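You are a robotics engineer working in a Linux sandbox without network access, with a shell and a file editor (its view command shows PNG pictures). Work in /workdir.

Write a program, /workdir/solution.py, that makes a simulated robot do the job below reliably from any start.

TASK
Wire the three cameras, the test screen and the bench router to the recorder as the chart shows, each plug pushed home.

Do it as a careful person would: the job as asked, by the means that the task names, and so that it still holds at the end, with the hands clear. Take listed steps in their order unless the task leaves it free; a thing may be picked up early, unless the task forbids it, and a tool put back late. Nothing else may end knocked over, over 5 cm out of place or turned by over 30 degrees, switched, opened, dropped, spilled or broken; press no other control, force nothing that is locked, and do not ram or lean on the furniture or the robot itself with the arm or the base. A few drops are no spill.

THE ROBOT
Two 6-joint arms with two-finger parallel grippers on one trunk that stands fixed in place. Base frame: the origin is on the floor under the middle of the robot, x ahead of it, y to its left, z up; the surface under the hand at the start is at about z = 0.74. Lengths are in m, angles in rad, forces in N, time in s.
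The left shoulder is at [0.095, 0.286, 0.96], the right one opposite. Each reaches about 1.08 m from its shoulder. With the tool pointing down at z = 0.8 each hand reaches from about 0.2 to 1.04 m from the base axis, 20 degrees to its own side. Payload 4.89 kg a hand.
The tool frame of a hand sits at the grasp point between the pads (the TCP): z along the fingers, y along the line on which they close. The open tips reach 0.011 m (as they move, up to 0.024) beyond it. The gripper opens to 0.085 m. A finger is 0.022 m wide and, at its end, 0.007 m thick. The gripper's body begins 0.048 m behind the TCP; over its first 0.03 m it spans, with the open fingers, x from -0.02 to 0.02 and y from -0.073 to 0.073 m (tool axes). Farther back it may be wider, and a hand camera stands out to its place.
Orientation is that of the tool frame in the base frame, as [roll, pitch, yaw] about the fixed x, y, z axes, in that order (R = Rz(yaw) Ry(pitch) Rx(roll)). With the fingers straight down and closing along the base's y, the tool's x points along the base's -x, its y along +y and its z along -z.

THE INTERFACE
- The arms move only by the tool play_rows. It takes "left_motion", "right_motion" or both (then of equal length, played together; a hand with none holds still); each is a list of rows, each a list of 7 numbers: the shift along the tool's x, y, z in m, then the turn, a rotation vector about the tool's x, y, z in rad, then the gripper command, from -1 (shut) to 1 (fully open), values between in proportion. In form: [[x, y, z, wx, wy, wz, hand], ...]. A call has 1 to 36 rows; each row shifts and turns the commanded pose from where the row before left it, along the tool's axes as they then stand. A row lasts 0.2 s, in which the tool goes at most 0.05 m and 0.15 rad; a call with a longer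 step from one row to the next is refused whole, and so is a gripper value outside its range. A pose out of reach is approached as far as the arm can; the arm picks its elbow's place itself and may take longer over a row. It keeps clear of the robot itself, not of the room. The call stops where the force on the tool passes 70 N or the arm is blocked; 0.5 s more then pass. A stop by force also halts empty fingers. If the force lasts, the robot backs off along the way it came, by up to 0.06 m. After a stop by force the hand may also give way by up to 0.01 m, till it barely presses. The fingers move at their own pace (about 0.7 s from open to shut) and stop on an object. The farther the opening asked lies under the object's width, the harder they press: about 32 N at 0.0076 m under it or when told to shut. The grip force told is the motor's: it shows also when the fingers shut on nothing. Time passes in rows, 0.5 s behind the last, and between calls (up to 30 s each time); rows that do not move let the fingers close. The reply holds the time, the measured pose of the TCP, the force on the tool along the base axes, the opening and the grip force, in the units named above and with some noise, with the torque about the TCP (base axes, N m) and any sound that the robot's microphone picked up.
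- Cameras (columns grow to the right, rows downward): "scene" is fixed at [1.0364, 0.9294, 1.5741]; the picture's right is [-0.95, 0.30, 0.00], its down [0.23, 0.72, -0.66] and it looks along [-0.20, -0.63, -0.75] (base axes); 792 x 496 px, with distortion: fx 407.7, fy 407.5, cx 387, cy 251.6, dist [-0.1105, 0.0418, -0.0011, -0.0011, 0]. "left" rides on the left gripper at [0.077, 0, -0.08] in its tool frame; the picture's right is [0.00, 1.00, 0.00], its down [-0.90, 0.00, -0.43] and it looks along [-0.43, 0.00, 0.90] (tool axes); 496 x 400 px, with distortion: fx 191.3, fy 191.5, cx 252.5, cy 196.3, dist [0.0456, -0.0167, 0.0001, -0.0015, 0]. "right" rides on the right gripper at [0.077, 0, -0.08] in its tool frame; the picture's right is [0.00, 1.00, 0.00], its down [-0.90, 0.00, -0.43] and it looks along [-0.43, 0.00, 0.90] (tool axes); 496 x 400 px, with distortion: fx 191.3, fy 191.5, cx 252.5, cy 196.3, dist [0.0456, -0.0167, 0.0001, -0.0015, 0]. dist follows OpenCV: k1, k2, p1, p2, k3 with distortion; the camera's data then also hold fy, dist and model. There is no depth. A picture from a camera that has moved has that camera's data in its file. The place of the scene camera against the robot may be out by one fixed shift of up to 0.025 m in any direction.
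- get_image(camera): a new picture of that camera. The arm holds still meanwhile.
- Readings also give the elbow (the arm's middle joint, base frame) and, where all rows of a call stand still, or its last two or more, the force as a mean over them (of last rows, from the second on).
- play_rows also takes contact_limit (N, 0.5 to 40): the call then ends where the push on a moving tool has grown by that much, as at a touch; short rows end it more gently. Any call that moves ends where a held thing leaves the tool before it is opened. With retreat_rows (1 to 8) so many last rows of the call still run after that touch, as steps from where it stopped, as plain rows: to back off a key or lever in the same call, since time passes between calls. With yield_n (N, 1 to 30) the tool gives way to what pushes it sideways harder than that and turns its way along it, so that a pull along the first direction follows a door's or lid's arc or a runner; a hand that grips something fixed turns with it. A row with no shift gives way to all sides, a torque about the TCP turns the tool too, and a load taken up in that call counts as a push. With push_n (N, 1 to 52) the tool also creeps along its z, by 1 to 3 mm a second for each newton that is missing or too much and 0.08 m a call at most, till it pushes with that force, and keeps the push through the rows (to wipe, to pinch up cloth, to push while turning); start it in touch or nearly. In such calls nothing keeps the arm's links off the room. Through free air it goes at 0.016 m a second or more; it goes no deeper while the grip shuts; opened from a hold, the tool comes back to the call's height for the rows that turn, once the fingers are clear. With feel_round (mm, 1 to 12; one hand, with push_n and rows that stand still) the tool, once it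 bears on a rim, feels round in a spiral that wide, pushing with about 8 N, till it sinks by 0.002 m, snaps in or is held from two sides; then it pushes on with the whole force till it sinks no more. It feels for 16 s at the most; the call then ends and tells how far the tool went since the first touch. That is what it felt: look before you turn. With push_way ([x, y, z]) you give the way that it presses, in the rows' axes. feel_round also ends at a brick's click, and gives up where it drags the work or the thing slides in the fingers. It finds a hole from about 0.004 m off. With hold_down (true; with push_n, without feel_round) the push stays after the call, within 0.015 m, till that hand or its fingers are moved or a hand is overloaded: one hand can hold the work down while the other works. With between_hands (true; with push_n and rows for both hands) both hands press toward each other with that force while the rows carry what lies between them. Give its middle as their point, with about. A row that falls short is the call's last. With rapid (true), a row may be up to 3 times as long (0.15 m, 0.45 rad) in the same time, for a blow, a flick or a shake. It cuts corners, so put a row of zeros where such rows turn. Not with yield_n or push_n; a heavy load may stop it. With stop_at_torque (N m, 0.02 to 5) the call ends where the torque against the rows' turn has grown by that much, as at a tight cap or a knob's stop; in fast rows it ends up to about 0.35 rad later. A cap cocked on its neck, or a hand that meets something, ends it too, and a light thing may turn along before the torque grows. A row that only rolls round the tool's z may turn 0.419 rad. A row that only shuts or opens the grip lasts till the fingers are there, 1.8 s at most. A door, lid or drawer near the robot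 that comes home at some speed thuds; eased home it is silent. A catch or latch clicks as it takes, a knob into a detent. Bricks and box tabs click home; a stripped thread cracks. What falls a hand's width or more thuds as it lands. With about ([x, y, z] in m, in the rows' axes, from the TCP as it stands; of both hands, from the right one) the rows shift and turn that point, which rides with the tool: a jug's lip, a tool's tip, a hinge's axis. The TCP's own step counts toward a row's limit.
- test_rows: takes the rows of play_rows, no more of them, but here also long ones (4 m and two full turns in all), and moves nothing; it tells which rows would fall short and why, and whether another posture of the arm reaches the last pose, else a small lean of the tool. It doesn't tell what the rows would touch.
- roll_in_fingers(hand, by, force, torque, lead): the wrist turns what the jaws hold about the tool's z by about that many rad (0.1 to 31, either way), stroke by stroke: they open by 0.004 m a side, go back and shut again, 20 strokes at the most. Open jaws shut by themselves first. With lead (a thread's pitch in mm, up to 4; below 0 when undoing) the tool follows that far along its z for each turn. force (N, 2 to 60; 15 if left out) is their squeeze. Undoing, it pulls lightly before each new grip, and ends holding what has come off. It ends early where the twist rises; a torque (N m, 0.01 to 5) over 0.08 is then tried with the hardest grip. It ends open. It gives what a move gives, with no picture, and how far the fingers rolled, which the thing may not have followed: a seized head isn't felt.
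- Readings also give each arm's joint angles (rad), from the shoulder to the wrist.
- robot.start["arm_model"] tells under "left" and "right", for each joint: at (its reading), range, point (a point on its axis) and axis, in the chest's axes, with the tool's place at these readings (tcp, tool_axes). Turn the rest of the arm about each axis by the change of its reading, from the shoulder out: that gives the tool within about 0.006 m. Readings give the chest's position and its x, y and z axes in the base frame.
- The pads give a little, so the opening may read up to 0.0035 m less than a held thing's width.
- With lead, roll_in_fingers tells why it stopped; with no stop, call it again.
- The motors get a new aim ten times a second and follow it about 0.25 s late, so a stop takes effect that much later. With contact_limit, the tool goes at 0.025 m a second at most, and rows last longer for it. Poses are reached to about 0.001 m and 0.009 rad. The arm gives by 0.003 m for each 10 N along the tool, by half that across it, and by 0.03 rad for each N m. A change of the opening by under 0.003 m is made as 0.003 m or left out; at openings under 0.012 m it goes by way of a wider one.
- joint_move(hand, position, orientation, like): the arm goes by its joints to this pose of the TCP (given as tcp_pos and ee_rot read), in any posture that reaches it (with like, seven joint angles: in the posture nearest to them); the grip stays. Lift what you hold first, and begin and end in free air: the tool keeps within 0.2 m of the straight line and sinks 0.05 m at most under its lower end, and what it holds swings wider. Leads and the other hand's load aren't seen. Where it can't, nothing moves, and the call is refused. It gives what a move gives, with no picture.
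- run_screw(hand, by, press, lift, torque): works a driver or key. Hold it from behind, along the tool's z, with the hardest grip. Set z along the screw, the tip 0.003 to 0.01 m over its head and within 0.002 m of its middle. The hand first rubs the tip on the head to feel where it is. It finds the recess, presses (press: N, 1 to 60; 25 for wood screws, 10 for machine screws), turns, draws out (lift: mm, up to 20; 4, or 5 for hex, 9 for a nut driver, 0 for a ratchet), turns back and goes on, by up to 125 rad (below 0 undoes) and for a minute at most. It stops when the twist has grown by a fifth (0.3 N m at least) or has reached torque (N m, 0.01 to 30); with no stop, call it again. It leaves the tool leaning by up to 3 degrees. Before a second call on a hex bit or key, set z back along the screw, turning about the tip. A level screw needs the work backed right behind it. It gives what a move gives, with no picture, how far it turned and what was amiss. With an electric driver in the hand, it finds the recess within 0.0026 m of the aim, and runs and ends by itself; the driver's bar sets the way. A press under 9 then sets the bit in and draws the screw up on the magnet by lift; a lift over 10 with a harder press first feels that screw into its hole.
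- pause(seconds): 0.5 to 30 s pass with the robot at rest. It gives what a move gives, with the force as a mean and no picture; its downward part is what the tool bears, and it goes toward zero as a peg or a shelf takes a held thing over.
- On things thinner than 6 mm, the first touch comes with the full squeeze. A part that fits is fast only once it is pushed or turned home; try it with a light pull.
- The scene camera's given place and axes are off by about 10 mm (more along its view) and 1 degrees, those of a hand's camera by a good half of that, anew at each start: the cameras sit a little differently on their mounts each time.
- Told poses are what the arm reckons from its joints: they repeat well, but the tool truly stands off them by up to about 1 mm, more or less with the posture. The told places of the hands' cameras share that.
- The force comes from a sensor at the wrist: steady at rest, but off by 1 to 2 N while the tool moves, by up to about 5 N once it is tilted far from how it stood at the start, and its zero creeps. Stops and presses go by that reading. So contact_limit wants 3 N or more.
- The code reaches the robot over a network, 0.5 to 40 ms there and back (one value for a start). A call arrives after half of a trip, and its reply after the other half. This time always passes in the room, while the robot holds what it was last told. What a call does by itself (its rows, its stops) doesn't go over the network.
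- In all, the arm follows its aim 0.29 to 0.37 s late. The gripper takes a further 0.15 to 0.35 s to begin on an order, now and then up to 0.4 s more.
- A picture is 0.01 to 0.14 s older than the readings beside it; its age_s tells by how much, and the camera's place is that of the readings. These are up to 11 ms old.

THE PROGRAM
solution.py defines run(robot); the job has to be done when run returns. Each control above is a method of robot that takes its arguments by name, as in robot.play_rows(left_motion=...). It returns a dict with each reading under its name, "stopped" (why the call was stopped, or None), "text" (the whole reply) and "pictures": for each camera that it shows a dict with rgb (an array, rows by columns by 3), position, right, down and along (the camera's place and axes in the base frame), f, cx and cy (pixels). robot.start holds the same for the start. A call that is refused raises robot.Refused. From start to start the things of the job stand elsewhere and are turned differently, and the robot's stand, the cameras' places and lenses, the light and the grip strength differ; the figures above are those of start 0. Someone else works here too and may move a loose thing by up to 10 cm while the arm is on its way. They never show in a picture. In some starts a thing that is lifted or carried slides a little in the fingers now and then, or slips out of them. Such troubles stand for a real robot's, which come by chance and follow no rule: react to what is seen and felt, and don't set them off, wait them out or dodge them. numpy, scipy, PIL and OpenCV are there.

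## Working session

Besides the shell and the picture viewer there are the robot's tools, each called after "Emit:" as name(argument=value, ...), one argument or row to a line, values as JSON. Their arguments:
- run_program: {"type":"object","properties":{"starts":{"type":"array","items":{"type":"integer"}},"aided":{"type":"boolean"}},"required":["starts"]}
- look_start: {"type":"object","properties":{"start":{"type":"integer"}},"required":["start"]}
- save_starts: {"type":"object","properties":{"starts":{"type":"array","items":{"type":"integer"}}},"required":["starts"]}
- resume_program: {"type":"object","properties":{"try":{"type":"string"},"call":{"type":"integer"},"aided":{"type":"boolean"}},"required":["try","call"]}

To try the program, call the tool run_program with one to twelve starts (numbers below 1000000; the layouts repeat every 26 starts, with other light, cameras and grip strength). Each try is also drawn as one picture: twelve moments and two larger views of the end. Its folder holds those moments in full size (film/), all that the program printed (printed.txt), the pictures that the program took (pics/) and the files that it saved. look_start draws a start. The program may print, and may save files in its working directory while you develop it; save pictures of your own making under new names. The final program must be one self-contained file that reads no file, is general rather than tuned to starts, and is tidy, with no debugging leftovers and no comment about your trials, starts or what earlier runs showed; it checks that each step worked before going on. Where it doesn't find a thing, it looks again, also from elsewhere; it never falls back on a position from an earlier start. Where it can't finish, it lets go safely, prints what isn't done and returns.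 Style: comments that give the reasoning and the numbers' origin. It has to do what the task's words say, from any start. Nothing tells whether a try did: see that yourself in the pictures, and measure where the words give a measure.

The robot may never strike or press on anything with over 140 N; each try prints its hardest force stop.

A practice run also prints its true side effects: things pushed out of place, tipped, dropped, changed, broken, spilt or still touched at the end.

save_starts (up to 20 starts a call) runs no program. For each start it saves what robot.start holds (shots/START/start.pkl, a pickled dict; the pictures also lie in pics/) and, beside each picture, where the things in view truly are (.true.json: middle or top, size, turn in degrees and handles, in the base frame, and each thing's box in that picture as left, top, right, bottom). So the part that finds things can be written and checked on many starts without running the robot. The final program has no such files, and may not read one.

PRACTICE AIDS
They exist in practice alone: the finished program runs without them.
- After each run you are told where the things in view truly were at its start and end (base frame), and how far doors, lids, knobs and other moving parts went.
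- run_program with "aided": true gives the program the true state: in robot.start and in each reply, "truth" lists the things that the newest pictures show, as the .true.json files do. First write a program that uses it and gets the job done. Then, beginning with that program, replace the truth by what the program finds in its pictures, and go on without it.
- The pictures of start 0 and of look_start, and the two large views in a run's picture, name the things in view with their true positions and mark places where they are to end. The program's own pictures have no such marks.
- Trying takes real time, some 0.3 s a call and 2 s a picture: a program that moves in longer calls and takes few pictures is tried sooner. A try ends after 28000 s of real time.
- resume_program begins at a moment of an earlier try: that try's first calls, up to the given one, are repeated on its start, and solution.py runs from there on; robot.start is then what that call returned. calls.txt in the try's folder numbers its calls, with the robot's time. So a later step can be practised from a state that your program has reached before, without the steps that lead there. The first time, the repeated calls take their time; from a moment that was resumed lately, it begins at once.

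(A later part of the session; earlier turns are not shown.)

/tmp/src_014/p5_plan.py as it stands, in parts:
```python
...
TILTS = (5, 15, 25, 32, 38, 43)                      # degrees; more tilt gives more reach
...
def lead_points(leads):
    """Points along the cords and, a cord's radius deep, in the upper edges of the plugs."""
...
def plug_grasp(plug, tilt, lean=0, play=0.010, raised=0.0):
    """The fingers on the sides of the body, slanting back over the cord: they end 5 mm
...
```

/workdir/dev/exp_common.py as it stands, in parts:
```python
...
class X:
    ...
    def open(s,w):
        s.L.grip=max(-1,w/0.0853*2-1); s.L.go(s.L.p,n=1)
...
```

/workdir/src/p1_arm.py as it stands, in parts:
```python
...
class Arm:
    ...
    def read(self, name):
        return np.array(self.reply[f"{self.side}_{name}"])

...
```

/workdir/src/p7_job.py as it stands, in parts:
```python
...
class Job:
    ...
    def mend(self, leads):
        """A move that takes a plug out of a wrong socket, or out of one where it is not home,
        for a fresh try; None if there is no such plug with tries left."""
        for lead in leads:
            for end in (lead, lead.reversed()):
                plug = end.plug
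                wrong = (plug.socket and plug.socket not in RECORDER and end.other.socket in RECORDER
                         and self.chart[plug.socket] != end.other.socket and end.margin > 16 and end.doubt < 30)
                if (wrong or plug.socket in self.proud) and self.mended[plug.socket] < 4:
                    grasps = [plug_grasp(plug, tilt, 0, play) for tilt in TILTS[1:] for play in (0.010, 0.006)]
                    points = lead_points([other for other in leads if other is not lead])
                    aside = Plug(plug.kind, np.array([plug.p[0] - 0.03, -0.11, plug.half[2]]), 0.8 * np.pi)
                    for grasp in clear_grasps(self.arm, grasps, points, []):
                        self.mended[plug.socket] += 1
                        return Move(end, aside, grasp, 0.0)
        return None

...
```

```bash
cd /workdir; grep -E "^MOVE|front|rock|shove|snap|FAILED|feel_round|inspect|pop" runs/021*/log.txt | cut -c1-130
```

```text
MOVE 0 yel(-25,-150,6 h4 p-0) -> CAM 2 -0.72 push [ 4. 25.  0.] 0.0
  front [ 42.  -32.   42.3  90.    5. ]
      38 469 {'push_n': 14, 'feel_round': 4} p [ 44.5 -28.2  68.5] F [ 0.6 -2.1  1. ] w 12.8 29.8 ['the left tool went since the f
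  rock 6.0
  rock -12.0
  rock 4.0
  shove 0.0039 False
  FAILED
MOVE 1 yel(75,-35,7 h49 p2) -> CAM 2 0.08 push [49. 25.  0.] 0.0
  front [ 42.  -32.   36.3  91.   -6. ]
      111 580 {'push_n': 14, 'feel_round': 4} p [ 44.1 -33.6  58.1] F [ 1.6 -1.7  0. ] w 12.8 29.7 ['the left tool went since the 
      116 584  p [ 43.8 -28.5  58.8] F [  1.3 -18.7   0.6] w 12.8 30.2 ['heard: snap']
MOVE 2 yel(156,-91,7 h3 p-1) -> CAM 3 -0.4 push [ 3. 25.  0.] 0.0
  front [ 85.8 -32.   42.8  89.    6. ]
      160 672 {'push_n': 14, 'feel_round': 4} p [ 84.1 -29.1  69. ] F [  8.  -11.8   3.8] w 12.8 29.9 ['the left tool went since t
  rock 6.0
  rock -12.0
  rock 4.0
  shove 0.0008 False
  FAILED
MOVE 3 CAM 3 -> yel(54,-110,6 h144 p0) 0.0 push [90. 25.  0.] 0.15
  FAILED
MOVE 4 CAM 3 -> yel(54,-110,6 h144 p0) 0.0 push [90. 25.  0.] 0.15
  FAILED
MOVE 5 CAM 3 -> yel(54,-110,6 h144 p0) 0.0 push [90. 25.  0.] 0.15
  FAILED
MOVE 6 CAM 3 -> yel(54,-110,6 h144 p0) 0.0 push [90. 25.  0.] 0.15
  FAILED
MOVE 7 bla(94,-146,6 h188 p-0) -> SCREEN 0.14 push [188.  25.   0.] 0.0
  front [139.6 -34.3  38.1  90.    2. ]
      334 957 {'push_n': 14, 'feel_round': 4} p [140.2 -28.2  64.7] F [ 0.1 -1.9  0.1] w 20.8 29.6 ['the left tool went since the 
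  rock 6.0
      346 967  p [139.9 -24.1  62.8] F [  0.8 -18.3   0.8] w 20.8 29.8 ['heard: snap']
MOVE 8 yel(-331,-160,7 h192 p1) -> GATE -0.29 push [192.  25.   0.] 0.0
  front [-75.4 -33.4  43.8  90.    7. ]
  rock 6.0
  rock -12.0
  rock 4.0
      422 1070  p [-78.8 -49.1  60.6] F [  0.4 -21.6   0.5] w 7.2 29.7 ['heard: snap']
  shove 0.0001 True
MOVE 9 yel(-240,-93,7 h159 p2) -> STAIRS 0.0 push [159.  25.   0.] 0.0
  front [-155.3  -34.1   34.8   90.   -10. ]
  rock 6.0
  rock -12.0
      480 1150  p [-156.2  -26.7   60. ] F [ 1.3 -9.6  1. ] w 12.8 29.9 ['heard: snap']
MOVE 10 yel(100,-23,8 h54 p-3) -> yel(140,-170,6 h0 p0) -11.42 shift [54. 15.  9.] 0.54
MOVE 11 yel(137,-170,7 h-4 p-2) -> CAM 3 -0.63 push [-4. 25.  0.] 0.0
  front [ 85.1 -32.7  38.8  90.   -2. ]
      555 1285  p [ 85.3 -27.9  60.1] F [  0.8 -19.2   1.3] w 12.8 29.3 ['heard: snap']
MOVE 12 yel(-266,-129,7 h170 p2) -> LOBBY 0.0 push [170.  25.   0.] 0.0
  front [-235.2  -33.5   35.8   90.    -9. ]
  rock 6.0
  rock -12.0
      615 1367  p [-235.5  -25.9   60. ] F [ -0.1 -13.9   1. ] w 12.8 29.5 ['heard: snap']
MOVE 13 bla(439,-53,6 h31 p1) -> TEST SCREEN 0.0 push [31. 25.  0.] 0.0
  front [299.4 -34.3  39.8  90.   -1. ]
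      660 1439  p [298.8 -26.6  62.3] F [  0.6 -14.5  -1.1] w 20.8 30.1 ['heard: snap']
MOVE 14 blu(465,-163,7 h18 p1) -> ROUTER 0.0 push [18. 25.  0.] 0.0
  front [418.9 -31.3  38.8  90.   -2. ]
      704 1510  p [419.1 -27.9  60.5] F [  1.  -15.6   2.6] w 14.8 29.4 ['heard: snap']
  inspect LOBBY 0.87 [-0.4  0.4  0.1]
  inspect GATE 0.96 [-1.2 -0.6  0.6]
  inspect CAM 2 0.95 [-0.8  0.3  0.5]
  inspect TEST SCREEN 0.88 [-0.2  0.6 -0.1]
  inspect SCREEN 0.75 [-0.8 -0.  -0.3]
  inspect NET 0.75 [-0.6  1.5 -0.4]
  inspect CAM 1 0.93 [-0.   0.4  0.4]
  inspect STAIRS 0.95 [-0.4 -0.5  0.1]
  inspect ROUTER 0.76 [ 0.1  0.4 -1.3]
  inspect CAM 3 0.91 [-0.4  0.2  0.5]
```

```bash
cd /workdir; awk '/^MOVE 2 /,/^MOVE 7 /' runs/021*/log.txt | grep -v leads | cut -c1-250 | sed -n 12,130p
```

```text
      148 646  p [ 85.1 -43.2  65.2] F [ 0.4 -0.7 -0.4] w 13.2 30.0 
  front [ 85.8 -32.   42.8  89.    6. ]
      150 647  p [ 85.4 -40.5  65.1] F [ 0.6 -0.9  0.1] w 13.2 30.8 
      151 648  p [ 85.4 -39.3  64.9] F [ 0.4 -1.2  0. ] w 13.2 29.6 
      152 649  p [ 85.4 -36.6  65.1] F [ 0.8 -0.9 -0.1] w 13.2 29.9 
      153 650  p [ 84.8 -35.4  65.3] F [-1.3 -1.1  0.7] w 13.2 29.9 
      154 650  p [ 84.8 -33.9  65.5] F [-1.  -4.2  1. ] w 13.2 29.6 
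      155 651  p [ 84.6 -32.9  65.5] F [ 1.1 -7.6  1.4] w 13.2 29.8 
      156 652  p [ 84.5 -32.2  65.7] F [  0.2 -12.1   1.8] w 13.2 29.7 
      157 653  p [ 84.6 -32.   65.9] F [ -0.1 -15.6   1. ] w 13.2 29.2 
      158 654  p [ 84.9 -31.2  65.8] F [ -0.1 -20.8   0.9] w 13.2 30.0 
      159 654  p [ 84.7 -31.1  65.9] F [-0.9 -1.5  0.2] w 12.8 29.7 
      160 672 {'push_n': 14, 'feel_round': 4} p [ 84.1 -29.1  69. ] F [  8.  -11.8   3.8] w 12.8 29.9 ['the left tool went since the first touch: [0.002, -0.0012, 0.0029]']
      161 672  p [ 84.1 -28.9  69.1] F [  4.9 -15.8   2.9] w 12.8 29.8 
      162 673  p [ 84.2 -28.7  69.3] F [  4.2 -22.2   4. ] w 12.8 29.6 
      163 674  p [ 84.1 -28.5  69.5] F [  5.  -26.    2.4] w 12.8 29.9 
      164 675  p [ 84.1 -28.5  69.5] F [  8.  -12.7   4.4] w 12.8 29.5 
  rock 6.0
      165 676  p [ 83.9 -31.1  66.4] F [ 7.5 -9.2  3.2] w 13.2 30.4 
      166 677  p [ 83.9 -30.9  66.6] F [  5.1 -16.1   3.2] w 13.2 29.7 
      167 678  p [ 83.9 -30.8  66.7] F [  5.7 -20.2   3.7] w 13.2 29.6 
      168 678  p [ 83.9 -30.5  66.9] F [  4.9 -26.1   3.9] w 13.2 29.8 
      169 679  p [ 84.2 -30.2  66.7] F [  7.2 -12.9   4.6] w 13.2 30.3 
  rock -12.0
      170 681  p [ 84.  -24.8  72.7] F [  5.7 -12.5   3.7] w 13.2 29.5 
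      171 682  p [ 84.  -24.5  73. ] F [  7.  -18.    3.4] w 13.2 29.7 
      172 682  p [ 84.  -24.3  73.1] F [  4.6 -22.1   3.8] w 13.2 29.5 
      173 683  p [ 83.9 -24.1  73.4] F [  3.7 -26.7   3. ] w 13.2 30.3 
      174 684  p [ 83.9 -24.2  73.4] F [ 5.  -7.9  1.3] w 13.2 29.9 
  rock 4.0
      175 685  p [ 84.2 -26.5  71.3] F [  7.5 -10.7   3.6] w 13.2 29.7 
      176 686  p [ 84.1 -26.2  71.5] F [  4.8 -15.1   3.2] w 13.2 30.3 
      177 687  p [ 84.1 -26.1  71.7] F [  6.2 -19.7   3.9] w 13.2 30.1 
      178 688  p [ 84.  -25.9  72.1] F [  5.4 -25.5   2.7] w 13.2 30.1 
      179 688  p [ 84.  -25.8  72.2] F [  7.2 -10.6   2.4] w 13.2 30.2 
      180 690  p [ 84.  -25.8  72.3] F [ 0.6 -0.3  0.5] w 20.8 0.0 
      181 692  p [ 81.6 -48.4  62.2] F [0.6 0.1 0.9] w 20.8 0.1 
      182 693  p [ 81.7 -48.3  62.2] F [0.6 0.2 0.9] w 0.0 24.0 
      183 694  p [ 81.2 -46.8  62.2] F [ 0.5 -0.4  0.6] w 0.0 24.3 
      184 694  p [ 78.9 -43.8  61.2] F [ 0.8 -0.5  0.7] w 0.0 24.1 
  shove 0.0008 False
      185 696  p [ 78.9 -43.8  61.2] F [ 0.8 -0.4  0.5] w 12.8 0.0 
  FAILED
      186 698 {'contact_limit': 7.0} p [ 79.7 -49.4 110.6] F [ 0.6 -0.9  0. ] w 12.8 0.0 
      187 700 {'contact_limit': 7.0} p [ 78.9 -50.  155.4] F [ 0.8 -0.6 -0.1] w 12.8 0.1 
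  seen 21 10 10 10 12+25  OFF CAM 3[ 1.  7. 10.  5.] MISPAIR yel(-243,-89,6 h167 p0)~CAM 3
MOVE 3 CAM 3 -> yel(54,-110,6 h144 p0) 0.0 push [90. 25.  0.] 0.15
      204 731  p [ 84.4 -60.7 110.4] F [ 0.5 -0.9  0.7] w 12.8 0.2 
      206 733  p [ 83.4 -50.7 155.3] F [ 0.3 -1.   0.2] w 22.8 0.2 
      207 735 {'contact_limit': 7.0} p [ 83.7 -51.8 114.3] F [ 0.8 -0.5  0.3] w 22.8 0.1 
  there [0.87, 0.88]
      209 738 {'contact_limit': 4.0} p [ 84.9 -33.8  78.6] F [ 0.6 -1.1  0.2] w 22.8 0.0 
      210 739 {'contact_limit': 4.0} p [ 83.7 -26.5  60.4] F [ 0.4 -1.   0.6] w 22.8 0.0 
      211 741  p [ 83.7 -26.5  60.6] F [ 0.4 -1.3  0.8] w 0.0 24.1 
  FAILED
      212 742  p [ 83.7 -26.5  60.6] F [ 0.4 -1.1  0.6] w 12.8 0.1 
      213 744 {'contact_limit': 7.0} p [ 83.7 -47.3 105.5] F [ 0.5 -0.9 -0.4] w 12.8 0.1 
      214 747 {'contact_limit': 7.0} p [ 83.8 -47.9 155.4] F [ 0.4 -0.7 -0.3] w 12.8 0.0 
  seen 23 10 10 10 13+25  OFF CAM 3[ 0.  6. 10.  3.] MISPAIR yel(-243,-89,7 h164 p1)~CAM 3
MOVE 4 CAM 3 -> yel(54,-110,6 h144 p0) 0.0 push [90. 25.  0.] 0.15
      231 777  p [ 83.7 -60.  109.5] F [ 0.4 -0.6  0.3] w 12.8 0.1 
      233 779  p [ 84.1 -50.7 155.6] F [ 0.8 -0.6  0. ] w 22.8 0.0 
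      234 781 {'contact_limit': 7.0} p [ 84.  -51.9 114.5] F [ 0.6 -0.6  0.5] w 22.8 0.0 
  there [0.89, 0.89]
      236 784 {'contact_limit': 4.0} p [ 83.2 -33.7  78.1] F [ 0.6 -0.7  0.3] w 22.8 0.0 
      237 785 {'contact_limit': 4.0} p [ 84.2 -26.2  60.6] F [ 0.7 -0.8  0.6] w 22.8 0.0 
      238 786  p [ 84.1 -26.2  60.8] F [ 0.5 -0.9  0.6] w 0.0 24.6 
  FAILED
      239 788  p [ 84.1 -26.2  60.8] F [ 0.7 -0.6  0.4] w 12.8 0.1 
      240 790 {'contact_limit': 7.0} p [ 84.3 -47.5 105.7] F [ 0.5 -0.1  0. ] w 12.8 0.0 
      241 793 {'contact_limit': 7.0} p [ 84.4 -47.5 155.4] F [ 0.6 -0.5 -0.3] w 12.8 0.1 
  seen 22 10 10 9 12  OFF CAM 3[ 0.  6. 10.  3.] MISPAIR yel(-243,-89,6 h166 p0)~CAM 3
MOVE 5 CAM 3 -> yel(54,-110,6 h144 p0) 0.0 push [90. 25.  0.] 0.15
      258 823  p [ 83.9 -60.1 110.2] F [ 0.4 -0.4  0.4] w 12.8 0.1 
      260 824  p [ 83.8 -50.9 155.5] F [ 0.7 -0.7 -0.2] w 22.8 0.0 
      261 827 {'contact_limit': 7.0} p [ 84.  -50.9 114.9] F [ 0.7 -0.4  0.1] w 22.8 0.1 
  there [0.87, 0.87]
      263 829 {'contact_limit': 4.0} p [ 83.4 -34.7  78.5] F [ 0.3 -0.3  0.3] w 22.8 0.0 
      264 831 {'contact_limit': 4.0} p [ 84.6 -26.   60. ] F [ 0.5 -0.4  0.3] w 22.8 0.0 
      265 832  p [ 84.4 -26.2  60.7] F [-0.6 -2.2  1.4] w 0.0 24.3 
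  FAILED
      266 834  p [ 84.3 -26.3  59.8] F [ 0.5 -0.4  0. ] w 12.8 0.0 
      267 836 {'contact_limit': 7.0} p [ 84.9 -47.3 105.2] F [0.4 0.1 0. ] w 12.8 0.1 
      268 839 {'contact_limit': 7.0} p [ 84.4 -47.3 155.6] F [ 0.6 -0.7 -0.3] w 12.8 0.1 
  seen 23 11 10 10 13  OFF CAM 3[-1.  6. 11. -2.] MISPAIR yel(-243,-90,7 h165 p2)~CAM 3
MOVE 6 CAM 3 -> yel(54,-110,6 h144 p0) 0.0 push [90. 25.  0.] 0.15
      285 869  p [ 83.6 -60.1 109.7] F [ 0.1 -0.5  0.2] w 12.8 0.1 
      287 871  p [ 84.5 -51.8 155.3] F [ 0.6 -0.6  0. ] w 22.8 0.0 
      288 873 {'contact_limit': 7.0} p [ 83.8 -51.3 114.3] F [ 0.6 -0.4  0.4] w 22.8 0.1 
  there [0.88, 0.87]
      290 876 {'contact_limit': 4.0} p [ 83.8 -33.7  78.1] F [ 0.6 -0.8  0.1] w 22.8 0.0 
      291 877 {'contact_limit': 4.0} p [ 83.9 -27.   60.4] F [ 0.6 -0.2 -0.2] w 22.8 0.0 
      292 879  p [ 83.9 -27.   60.5] F [ 0.2 -0.6  0.5] w 0.0 23.9 
  FAILED
      293 880  p [ 83.9 -27.   60.5] F [ 0.5 -0.5  0.3] w 12.8 0.0 
      294 882 {'contact_limit': 7.0} p [ 83.3 -47.5 106.1] F [ 0.1 -0.4 -0.6] w 12.8 0.1 
      295 885 {'contact_limit': 7.0} p [ 84.3 -47.8 155.3] F [ 0.5 -0.4 -0.5] w 12.8 0.0 
  seen 26 10 9 10 12  OFF CAM 3[-0.  7. 11.  2.] MISPAIR yel(-243,-89,7 h164 p1)~CAM 3
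MOVE 7 bla(94,-146,6 h188 p-0) -> SCREEN 0.14 push [188.  25.   0.] 0.0
```

```bash
cd /workdir; python - <<'E'
p='src/p7_job.py'; s=open(p).read()
old=s[s.index('                    grasps = [plug_grasp(plug, tilt, 0, play) for tilt in TILTS[1:]'):s.index('                    points = lead_points([other for other in leads if other is not lead])')]
new='''                    # Every other try reaches lower, for a plug that hangs by its nose.
                    there = plug._replace(p=plug.p - self.mended[plug.socket] % 2 * np.array([0, 0.005, 0.01]))
                    grasps = [plug_grasp(there, tilt, 0, play) for tilt in TILTS[1:] for play in (0.010, 0.006)]
'''
s=s.replace(old,new); open(p,'w').write(s)
E
cat src/p5_plan.py; ./build.sh
```

```text
# ------------------------------------------------------------------------------ planning

# A grasp's plug is the one taken or, for a hold on the cord, where that plug would lie
# if the cord ran straight from the fingers. Its use is "push", "shift" or "cord".
Grasp = namedtuple("Grasp", "pose opening plug use cost")
Move = namedtuple("Move", "lead goal grasp cost")    # bring lead.plug to where goal lies
TILTS = (5, 15, 25, 32, 38, 43)                      # degrees; more tilt gives more reach
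FLOOR = 0.0015                                       # the fingertips' height beside a plug


def hand_gap(points, pose, opening):
    """Distance from each point to the hand, with the space between its fingers."""
    x, y, z = ((points - pose.p) @ pose.R).T
    depth, _, outer = finger_outline(z, opening)
    parts = [(abs(x) - depth, abs(y) - outer, z - FINGER_END),
             (abs(x + 0.030) - 0.030, abs(y) - 0.018, abs(z + 0.105) - 0.024),    # cable block
             (abs(x - 0.051) - 0.051, abs(y) - 0.030, abs(z + 0.100) - 0.022)]    # camera
    return box_gap(np.moveaxis(parts, 1, 2)).min(0)


def device_skin():
    """Points 6 mm apart on the fronts and the tops of the devices."""
    points = []
    for box in DEVICES[:-1]:
        xs, ys, zs = (np.linspace(a, b, int((b - a) / 0.006) + 2) for a, b in box.reshape(3, 2))
        points += [*itertools.product(xs, ys[:1], zs), *itertools.product(xs, ys[:6], zs[-1:])]
        if box[4] == 0:                          # the steel foot that it is screwed down by
            points += itertools.product(xs.mean() + np.array([-0.009, 0, 0.009]), (-0.019, -0.01), [0.003])
    return np.array(points)


DEVICE_SKIN = device_skin()


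def room_at(pose, opening):
    """Distance from the hand, and from the wrist's links, to the devices and the chart."""
    near = DEVICE_SKIN[abs(DEVICE_SKIN[:, 0] - pose.p[0]) < 0.17]
    wrist = device_gap(pose.p - 0.24 * pose.R[:, 2]) - 0.09
    return hand_gap(near, pose, opening).min(initial=wrist)


def lead_points(leads):
    """Points along the cords and, a cord's radius deep, in the upper edges of the plugs."""
    points = [np.zeros((0, 3))]
    for lead in leads:
        lying = lead.cord[:, 2:] < 2 * CORD_RADIUS
        points.append(np.where(lying, lead.cord * [1, 1, 0] + CORD_RADIUS * UP, lead.cord))
        for plug in lead[:2]:
            edges = np.array(list(itertools.product(np.linspace(-1, 1, 5), (-1, 1), [1]))) * (plug.half - CORD_RADIUS)
            points += [plug.p + edges @ plug.R.T, np.linspace(plug.tail, plug.tip, 8)]
    return np.vstack(points)


def grasp_pose(point, heading, tilt, lean, opening, floor):
    """The pose that has the pads' low corners on either side of the point, and the
    lower fingertip (8 mm thick there) at the height floor."""
    pose = Pose(point, heading, tilt, lean)
    upward = turned("ZX", heading, lean)[:, 2]
    corner = floor + (opening / 2 + 0.008) * abs(np.sin(lean))
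    return pose.moved(upward * (corner - point[2]) / upward[2] - pose.R @ [FINGER_HALF, 0, FINGER_END])


def lift_of(plug):
    """How high the plug's underside is over the table, beyond a millimetre of error."""
    return max(plug.p[2] - plug.half[2] - 0.001, 0.0)


def plug_grasp(plug, tilt, lean=0, play=0.010, raised=0.0):
    """The fingers on the sides of the body, slanting back over the cord: they end 5 mm
    short of its front, and the hand stays clear of the device that it goes into."""
    # Only pads that lie flat on most of the body bear the push into a socket.
    square = tilt >= 15 and not lean and not raised and abs(plug.pitch) < 0.2 and plug.sure
    cost = abs(tilt - 25) / 80 if square else abs(tilt - 10) / 80 + (lean / 22) ** 2 + 8 * raised * (tilt + 10)
    tilt, lean, opening = np.radians(tilt), np.radians(lean), plug.size.width + play
    floor = max(lift_of(plug), raised) + FLOOR
    pose = grasp_pose(plug.along(plug.half[0] - 0.031 + 0.012 * tilt), near_facing(plug.heading), tilt, lean, opening, floor)
    return Grasp(pose, opening, plug, "push" if square else "shift", cost + 50 * (0.01 - play) + 2 * (not plug.sure))


def cord_grasp(lead, k, turn, tilt):
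    """The fingers on the cord's point k, turned off its line by so many degrees."""
    way = lead.cord[k - 2] - lead.cord[k + 2]
    heading, turn, point = np.arctan2(way[1], way[0]), np.radians(turn), lead.cord[k]
    opening = 0.014 + 0.012 * abs(np.sin(turn))
    pose = grasp_pose(point - 0.006 * level(heading + turn), near_facing(heading + turn), np.radians(tilt),
                      0.0, opening, max(point[2] - 0.008, 0.0))
    raised = max(point[2] - 0.008, 0.0) + lead.plug.half[2] - point[2]
    plug = Plug(lead.plug.kind, point + (0.025 + k * CORD_STEP) * level(heading) + raised * UP, heading)
    cost = 0.9 + 9 * k * CORD_STEP + abs(np.sin(turn)) + tilt / 150 + 0.1 * (np.cos(turn) < 0)
    return Grasp(pose, opening, plug, "cord", cost)


def all_grasps(lead):
    size = lead.plug.size
    if lead.plug.sure or table_margin(lead.plug.p) > 0:
        for tilt, lean, play, raised in itertools.product(TILTS, (0, -9, 9, -17, 17), (0.010, 0.006), (0.0, 0.004)):
            # Leaning lifts one fingertip, which has to stay 3 mm under the plug's upper edge.
            if FLOOR + raised + (size.width + 0.013) * np.sin(np.radians(abs(lean))) < size.height - 0.003:
                yield plug_grasp(lead.plug, tilt, lean, play, raised)
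    spots = [k for k in range(3, len(lead.cord) - 14, 2) if table_margin(lead.cord[k]) > 0.006]
    for option in itertools.product(spots, (0, -20, 20, -40, 40, 180, 150, 210), (5, 25, 40)):
        yield cord_grasp(lead, *option)


def clear_grasps(arm, grasps, others, failures):
    """The best of the grasps that keep clear of the devices and of the other leads'
    points. What has failed nearby counts against them."""
    found = []
    for grasp in sorted(grasps, key=lambda option: option.cost):
        if sum(other.cost < grasp.cost for other in found if other.use == grasp.use) >= 10:
            continue
        near = others[abs(others - grasp.pose.p).max(1) < 0.17]
        # A cord on the table at most gets nudged; one in the air could catch on the hand.
        margin = CORD_RADIUS + 0.004 * ramp(near[:, 2], 0.012, 0.02) + 0.001 * (grasp.use == "cord")
        foreign = (hand_gap(near, grasp.pose, grasp.opening) - margin).min(initial=1)
        if foreign < 0 or arm.spare_reach(grasp.pose) < 0.004:
            continue
        room = room_at(grasp.pose, grasp.opening)
        if room > 0.002:
            failed = sum(np.linalg.norm(other.pose.p - grasp.pose.p) < 0.015 for other in failures if other.use == grasp.use)
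            cost = grasp.cost + 0.4 * ramp(foreign, 0.005, 0) + 0.4 * ramp(room, 0.008, 0.002) + 1.5 * failed ** 2
            found.append(grasp._replace(cost=cost))
    return sorted(found, key=lambda option: option.cost)


def carried(pose, plug, goal):
    """Where the hand that took the plug at this pose has to be for it to lie at the goal."""
    turn = near_facing(goal.heading) - near_facing(plug.heading)
    there = Pose(goal.p, pose.heading + turn, pose.tilt + (plug.pitch if goal.socket else 0), pose.lean)
    return there.moved(there.R @ ((pose.p - plug.p) @ pose.R))


def draped(lead, goal):
    """How the lead will lie once its plug is at the goal, and its slack; None if the
    cord does not reach. The cord is so stiff that a loose far end is pulled or pushed
    to keep 0.31 m from the first bend, and it lies much like a Bezier curve."""
    other = lead.other
    if other.socket is None:
        knee = goal.along(-0.06) * [1, 1, 0]
        reach = 0.31 - (0.025 * ramp(other.p[1], -0.15, -0.05) if goal.socket else 0)
        way = unit(other.tail - knee)
        shift = min(reach - np.linalg.norm(other.tail - knee), 0.1)
        way = unit(way + other.R[:, 0])
        heading = np.arctan2(way[1], way[0])
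        other = Plug(other.kind, other.p + shift * level(heading), other.heading if goal.socket else heading)
    t = np.linspace(0, 1, 48)[:, None]
    handles = np.linspace(0.02, 0.22, 11)[:, None, None]
    curves = ((1 - t) ** 2 * (1 + 2 * t) * goal.tail + t ** 2 * (3 - 2 * t) * other.tail
              - 3 * handles * t * (1 - t) * ((1 - t) * goal.R[:, 0] + t * other.R[:, 0]))
    lengths = np.linalg.norm(np.diff(curves, axis=1), axis=2).sum(1)
    if lengths[1] > CORD_LENGTH - 0.01 and other.socket:
        return None, 0.0
    cord = curves[np.argmin(abs(lengths - CORD_LENGTH))]
    cord[:, 2] = CORD_RADIUS + sum(end.p[2] * ramp(np.linalg.norm(cord - end.tail, axis=1), 0.14, 0.03)
                                   for end in (goal, other) if end.socket)
    return Lead(goal, other, cord), max(CORD_LENGTH - lengths[2], 0)


def serves(arm, grasp, goal):
    """Whether this grasp can bring the plug to the goal."""
    if goal.socket and grasp.use != "push":
        return False
    if grasp.use == "cord" and table_margin(goal.p) < 0.07:      # too inexact for the edge
        return False
    there = carried(grasp.pose, grasp.plug, goal)
    return arm.spare_reach(there) > 0.004 and (bool(goal.socket) or room_at(there, grasp.opening) > 0.004)


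def side_of(kind):
    """The cameras stand to the recorder's left, the screen and the router to its right."""
    return -1 if kind == "yellow" else 1


def is_inner(lead):
    """Whether lead.plug is the end for the recorder."""
    if lead.other.socket:
        return lead.other.socket not in RECORDER
    return side_of(lead.plug.kind) * (lead.other.p[0] - lead.plug.p[0]) > 0


def loose_ends(leads):
    """Each loose plug as its lead, with that plug first."""
    return [end for lead in leads for end in (lead, lead.reversed()) if end.plug.socket is None]


def fixed_points(lead):
    """Those of the lead's points that no later move can take out of the way: all of them
    once both ends are in, else the 0.14 m that stand out from the socket."""
    points, seated = lead_points([lead]), [plug for plug in lead[:2] if plug.socket]
    if len(seated) == 1:
        return points[np.linalg.norm(points - seated[0].tip, axis=1) < 0.14]
    return points if seated else points[:0]


def burial(plug, points, margin):
    """About how many extra moves it takes because these points lie in the way of a plug.
    The higher a point, the wider and the farther back is the hand that has to pass it."""
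    points = points[abs(points - plug.p).max(1) < 0.12]
    if not len(points):
        return 0.0
    (x, y, _), z = ((points - plug.p) @ turned("Z", plug.heading)).T, points[:, 2]
    beside = box_gap(np.c_[abs(x + 0.006 + 0.4 * z) - 0.016 - 0.3 * z,
                           abs(y) - plug.half[1] - 0.6 * np.maximum(z - 0.02, 0)]).min()
    return 1.3 * ramp(beside, 0.02 + margin, 0.012) + 1.2 * ramp(beside, 0.004 + margin, -0.002)


def hooks(end, other):
    """The x of those of the other lead's seated plugs under whose raised cords this lead
    has gone past its own socket. Carried back over one, it would wind itself round it."""
    own = [SOCKETS[name][1] for name in RECORDER if SOCKETS[name][0] == end.plug.kind][-1]
    low = end.cord[(end.cord[:, 1] > -0.13) & (end.cord[:, 2] < 0.02), 0]
    return [x for x in (SOCKETS[plug.socket][1] for plug in other[:2] if plug.socket)
            if is_inner(end) and (end.plug.p[0] - x) * (x - own) > 0 and (abs(low - x) < 0.006).any()]


def touching(lead, others):
    """How many of the other leads this one crosses or touches."""
    points = cKDTree(lead_points([lead]))
    return sum(points.query(lead_points([other]))[0].min() < 0.008 for other in others)


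def resting_places(lead):
    """Places to lay lead.plug down, along the row and clear of devices and table edge."""
    plug = lead.plug
    sense = side_of(plug.kind) * (-1 if is_inner(lead) else 1)
    for dx, y in itertools.product((-0.08, -0.04, 0, 0.04, 0.08, 0.13, 0.18, 0.24), (-0.085, -0.113, -0.141, -0.17)):
        spot = np.array([min(plug.p[0] + sense * dx, TABLE_RIGHT - 0.05), y, plug.half[2]])
        if np.linalg.norm(spot - plug.p) > 0.025:
            yield Plug(plug.kind, spot, np.pi * (sense < 0))


class Planner:
    """Picks the next move: a plug into a socket, or to a freer place. Costs are counted
    in moves: those that a move adds, less those that it spares later on."""

    def __init__(self, arm, leads, seats, chart):
        self.arm, self.leads, self.seats, self.chart = arm, leads, seats, chart
        self.free = set(SOCKETS) - {plug.socket for lead in leads for plug in lead[:2]}

    def waiting(self, side):
        return sum(side_of(SOCKETS[name][0]) == side for name in self.free.intersection(RECORDER))

    def urgency(self, end):
        """A device's end can wait: plugging in the recorder's ends will drag it elsewhere."""
        return 0.3 if not is_inner(end) and self.waiting(side_of(end.plug.kind)) else 1.0

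    def sockets_for(self, end):
        """The seats that the plug may go to, each with a cost for being out of turn. The
        recorder's sockets come first, from its two ends toward its middle; then the devices
        from the recorder outward. So no cord has to double back round a seated one."""
        kind, side = end.plug.kind, side_of(end.plug.kind)
        if end.other.socket:
            names = {self.chart[end.other.socket]}
        else:
            names = {name for name in RECORDER if SOCKETS[name][0] == kind and is_inner(end)}
        options = []
        for name in sorted(names & self.free):
            inner = name in RECORDER
            passed = sum((other in RECORDER) == inner and side_of(SOCKETS[other][0]) == side
                         and (SOCKETS[other][1] - SOCKETS[name][1]) * (side if inner else -side) > 0 for other in self.free)
            cost = passed * (0.3 if name == "SCREEN" else 6.0)
            if not inner:
                cost += 3.0 * self.waiting(side) + 0.5 * self.waiting(-side) + 20 * self.mix_up(end)
            options.append((self.seats[name], cost))
        return options

    def mix_up(self, end):
        """The risk, 0 to 1, that the plug belongs to another cord of the same colour."""
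        alike = sum(other.plug.kind == "yellow" for other in loose_ends(self.leads))
        return ramp(end.margin, 16, 8) if end.plug.kind == "yellow" and alike > 1 else 0.0

    def own_trouble(self, end):
        """About how many extra moves it takes because of where this loose plug lies."""
        plug = end.plug
        x, y, _ = plug.p
        # The open hand needs 60 mm beside a plug, and its back more.
        needed = 0.06 * abs(np.cos(plug.heading)) - 0.07 * np.sin(plug.heading)
        trouble = self.urgency(end) * (1.3 * ramp(-y - needed, 0.015, -0.005) + 3 * self.mix_up(end))
        trouble += 2.0 * ramp(-y, 0.035, 0.02) + 3.0 * ramp(table_margin(plug.p), 0.03, -0.03)
        trouble += 2.0 * ramp(self.arm.spare_reach(plug_grasp(plug, 38).pose), 0.02, 0.0)
        if is_inner(end):                        # its cord would lie under the other side's leads
            trouble += 25 * max(x - 0.14 if plug.kind == "yellow" else 0.085 - x, 0)
        return trouble

    def hindrance(self, ends, lead, margin):
        """About how many extra moves the lead causes for these loose ends of other leads."""
        points, fixed = lead_points([lead]), fixed_points(lead)
        total = 0.0
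        for end in ends:
            x, y, _ = end.plug.p
            total += self.urgency(end) * burial(end.plug, points, margin) + 1.5 * burial(end.plug, fixed, margin)
            # A plug at a device's foot has to be fetched by its cord, which takes room.
            total += 2.0 * ramp(y, -0.035, -0.02) * any(plug.socket and abs(plug.p[0] - x) < 0.14 for plug in lead[:2])
            total += 2.5 * len(hooks(end, lead))
        return total

    def trouble(self, lead, others, margin):
        """The extra moves that this lead needs, and causes for the others."""
        own = loose_ends([lead])
        return (sum(map(self.own_trouble, own)) + self.hindrance(loose_ends(others), lead, margin)
                + sum(self.hindrance(own, other, margin) for other in others))

    def shift_cost(self, end, others, shifted):
        """The cost of laying this plug elsewhere; it grows when that was done before. Two
        loose cords that are wound round each other drag each other back, and pulling does
        not part them till one is plugged in."""
        plug, cost = end.plug, 2.0
        alike = [other.plug for other in loose_ends(others) if other.plug.kind == plug.kind]
        wound = touching(end, [other for other in others if len(loose_ends([other])) == 2])
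        for place in shifted:
            if place.kind == plug.kind and np.linalg.norm(place.p - plug.p) < 0.06:
                cost += 1.0
            elif (place.kind == plug.kind and np.cos(place.heading - plug.heading) > 0
                  and all(np.linalg.norm(place.p - other.p) > 0.03 for other in alike)):
                cost += 10.0 if wound else 1.0
        return cost

    def best_move(self, failures, shifted):
        """The best move, or None. failures are the grasps that have failed, shifted the
        places where plugs have been laid since one last went in."""
        best = Move(None, None, None, np.inf)
        for lead in self.leads:
            others = [other for other in self.leads if other is not lead]
            for end in loose_ends([lead]):
                best = self.improve(best, end, others, failures, shifted)
        return best if best.lead else None

    def improve(self, best, end, others, failures, shifted):
        """The best move of this loose plug, if that is better than the best so far."""
        arm, plug, points = self.arm, end.plug, lead_points(others)
        grasps = clear_grasps(arm, all_grasps(end), points, failures)
        sockets = self.sockets_for(end)
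        effort = self.shift_cost(end, others, shifted)
        places = [(goal, effort + np.linalg.norm(goal.p - plug.p)) for goal in resting_places(end)]

        def unready(options):
            return self.urgency(end) * all(grasp.use != "push" or grasp.cost > 2 for grasp in options)

        before, tangled = self.trouble(end, others, 0.004) + unready(grasps), touching(end, others)
        for goal, cost in sockets + places:
            after, slack = draped(end, goal)
            if not after or table_margin(after.other.p) < min(table_margin(end.other.p), 0.015) - 0.002:
                continue
            change = self.trouble(after, others, 0.006 + 0.1 * slack) - before
            # Much slack throws the cord about, unless both its ends are fast.
            cost += 0 if goal.socket and end.other.socket else 4 * ramp(slack, 0.05, 0.25)
            # A cord that is pushed along sweeps aside the ones that it touches.
            cost += 15 * tangled * max((after.other.p - end.other.p) @ end.other.R[:, 0], 0)
            cost += 8 * sum((goal.p[0] - x) * (plug.p[0] - x) < 0 for other in others for x in hooks(end, other))
            grasp = cost + change < best.cost and next((g for g in grasps if serves(arm, g, goal)), None)
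            if not grasp:
                continue
            if not goal.socket:
                change += unready(clear_grasps(arm, [plug_grasp(goal, tilt) for tilt in TILTS], points, []))
                cost += 6.0 * ramp(change, -0.7, -0.3)       # a shift that frees nothing comes last
            best = min(best, Move(end, goal, grasp, cost + change + grasp.cost), key=lambda move: move.cost)
        return best


1700 solution.py
```

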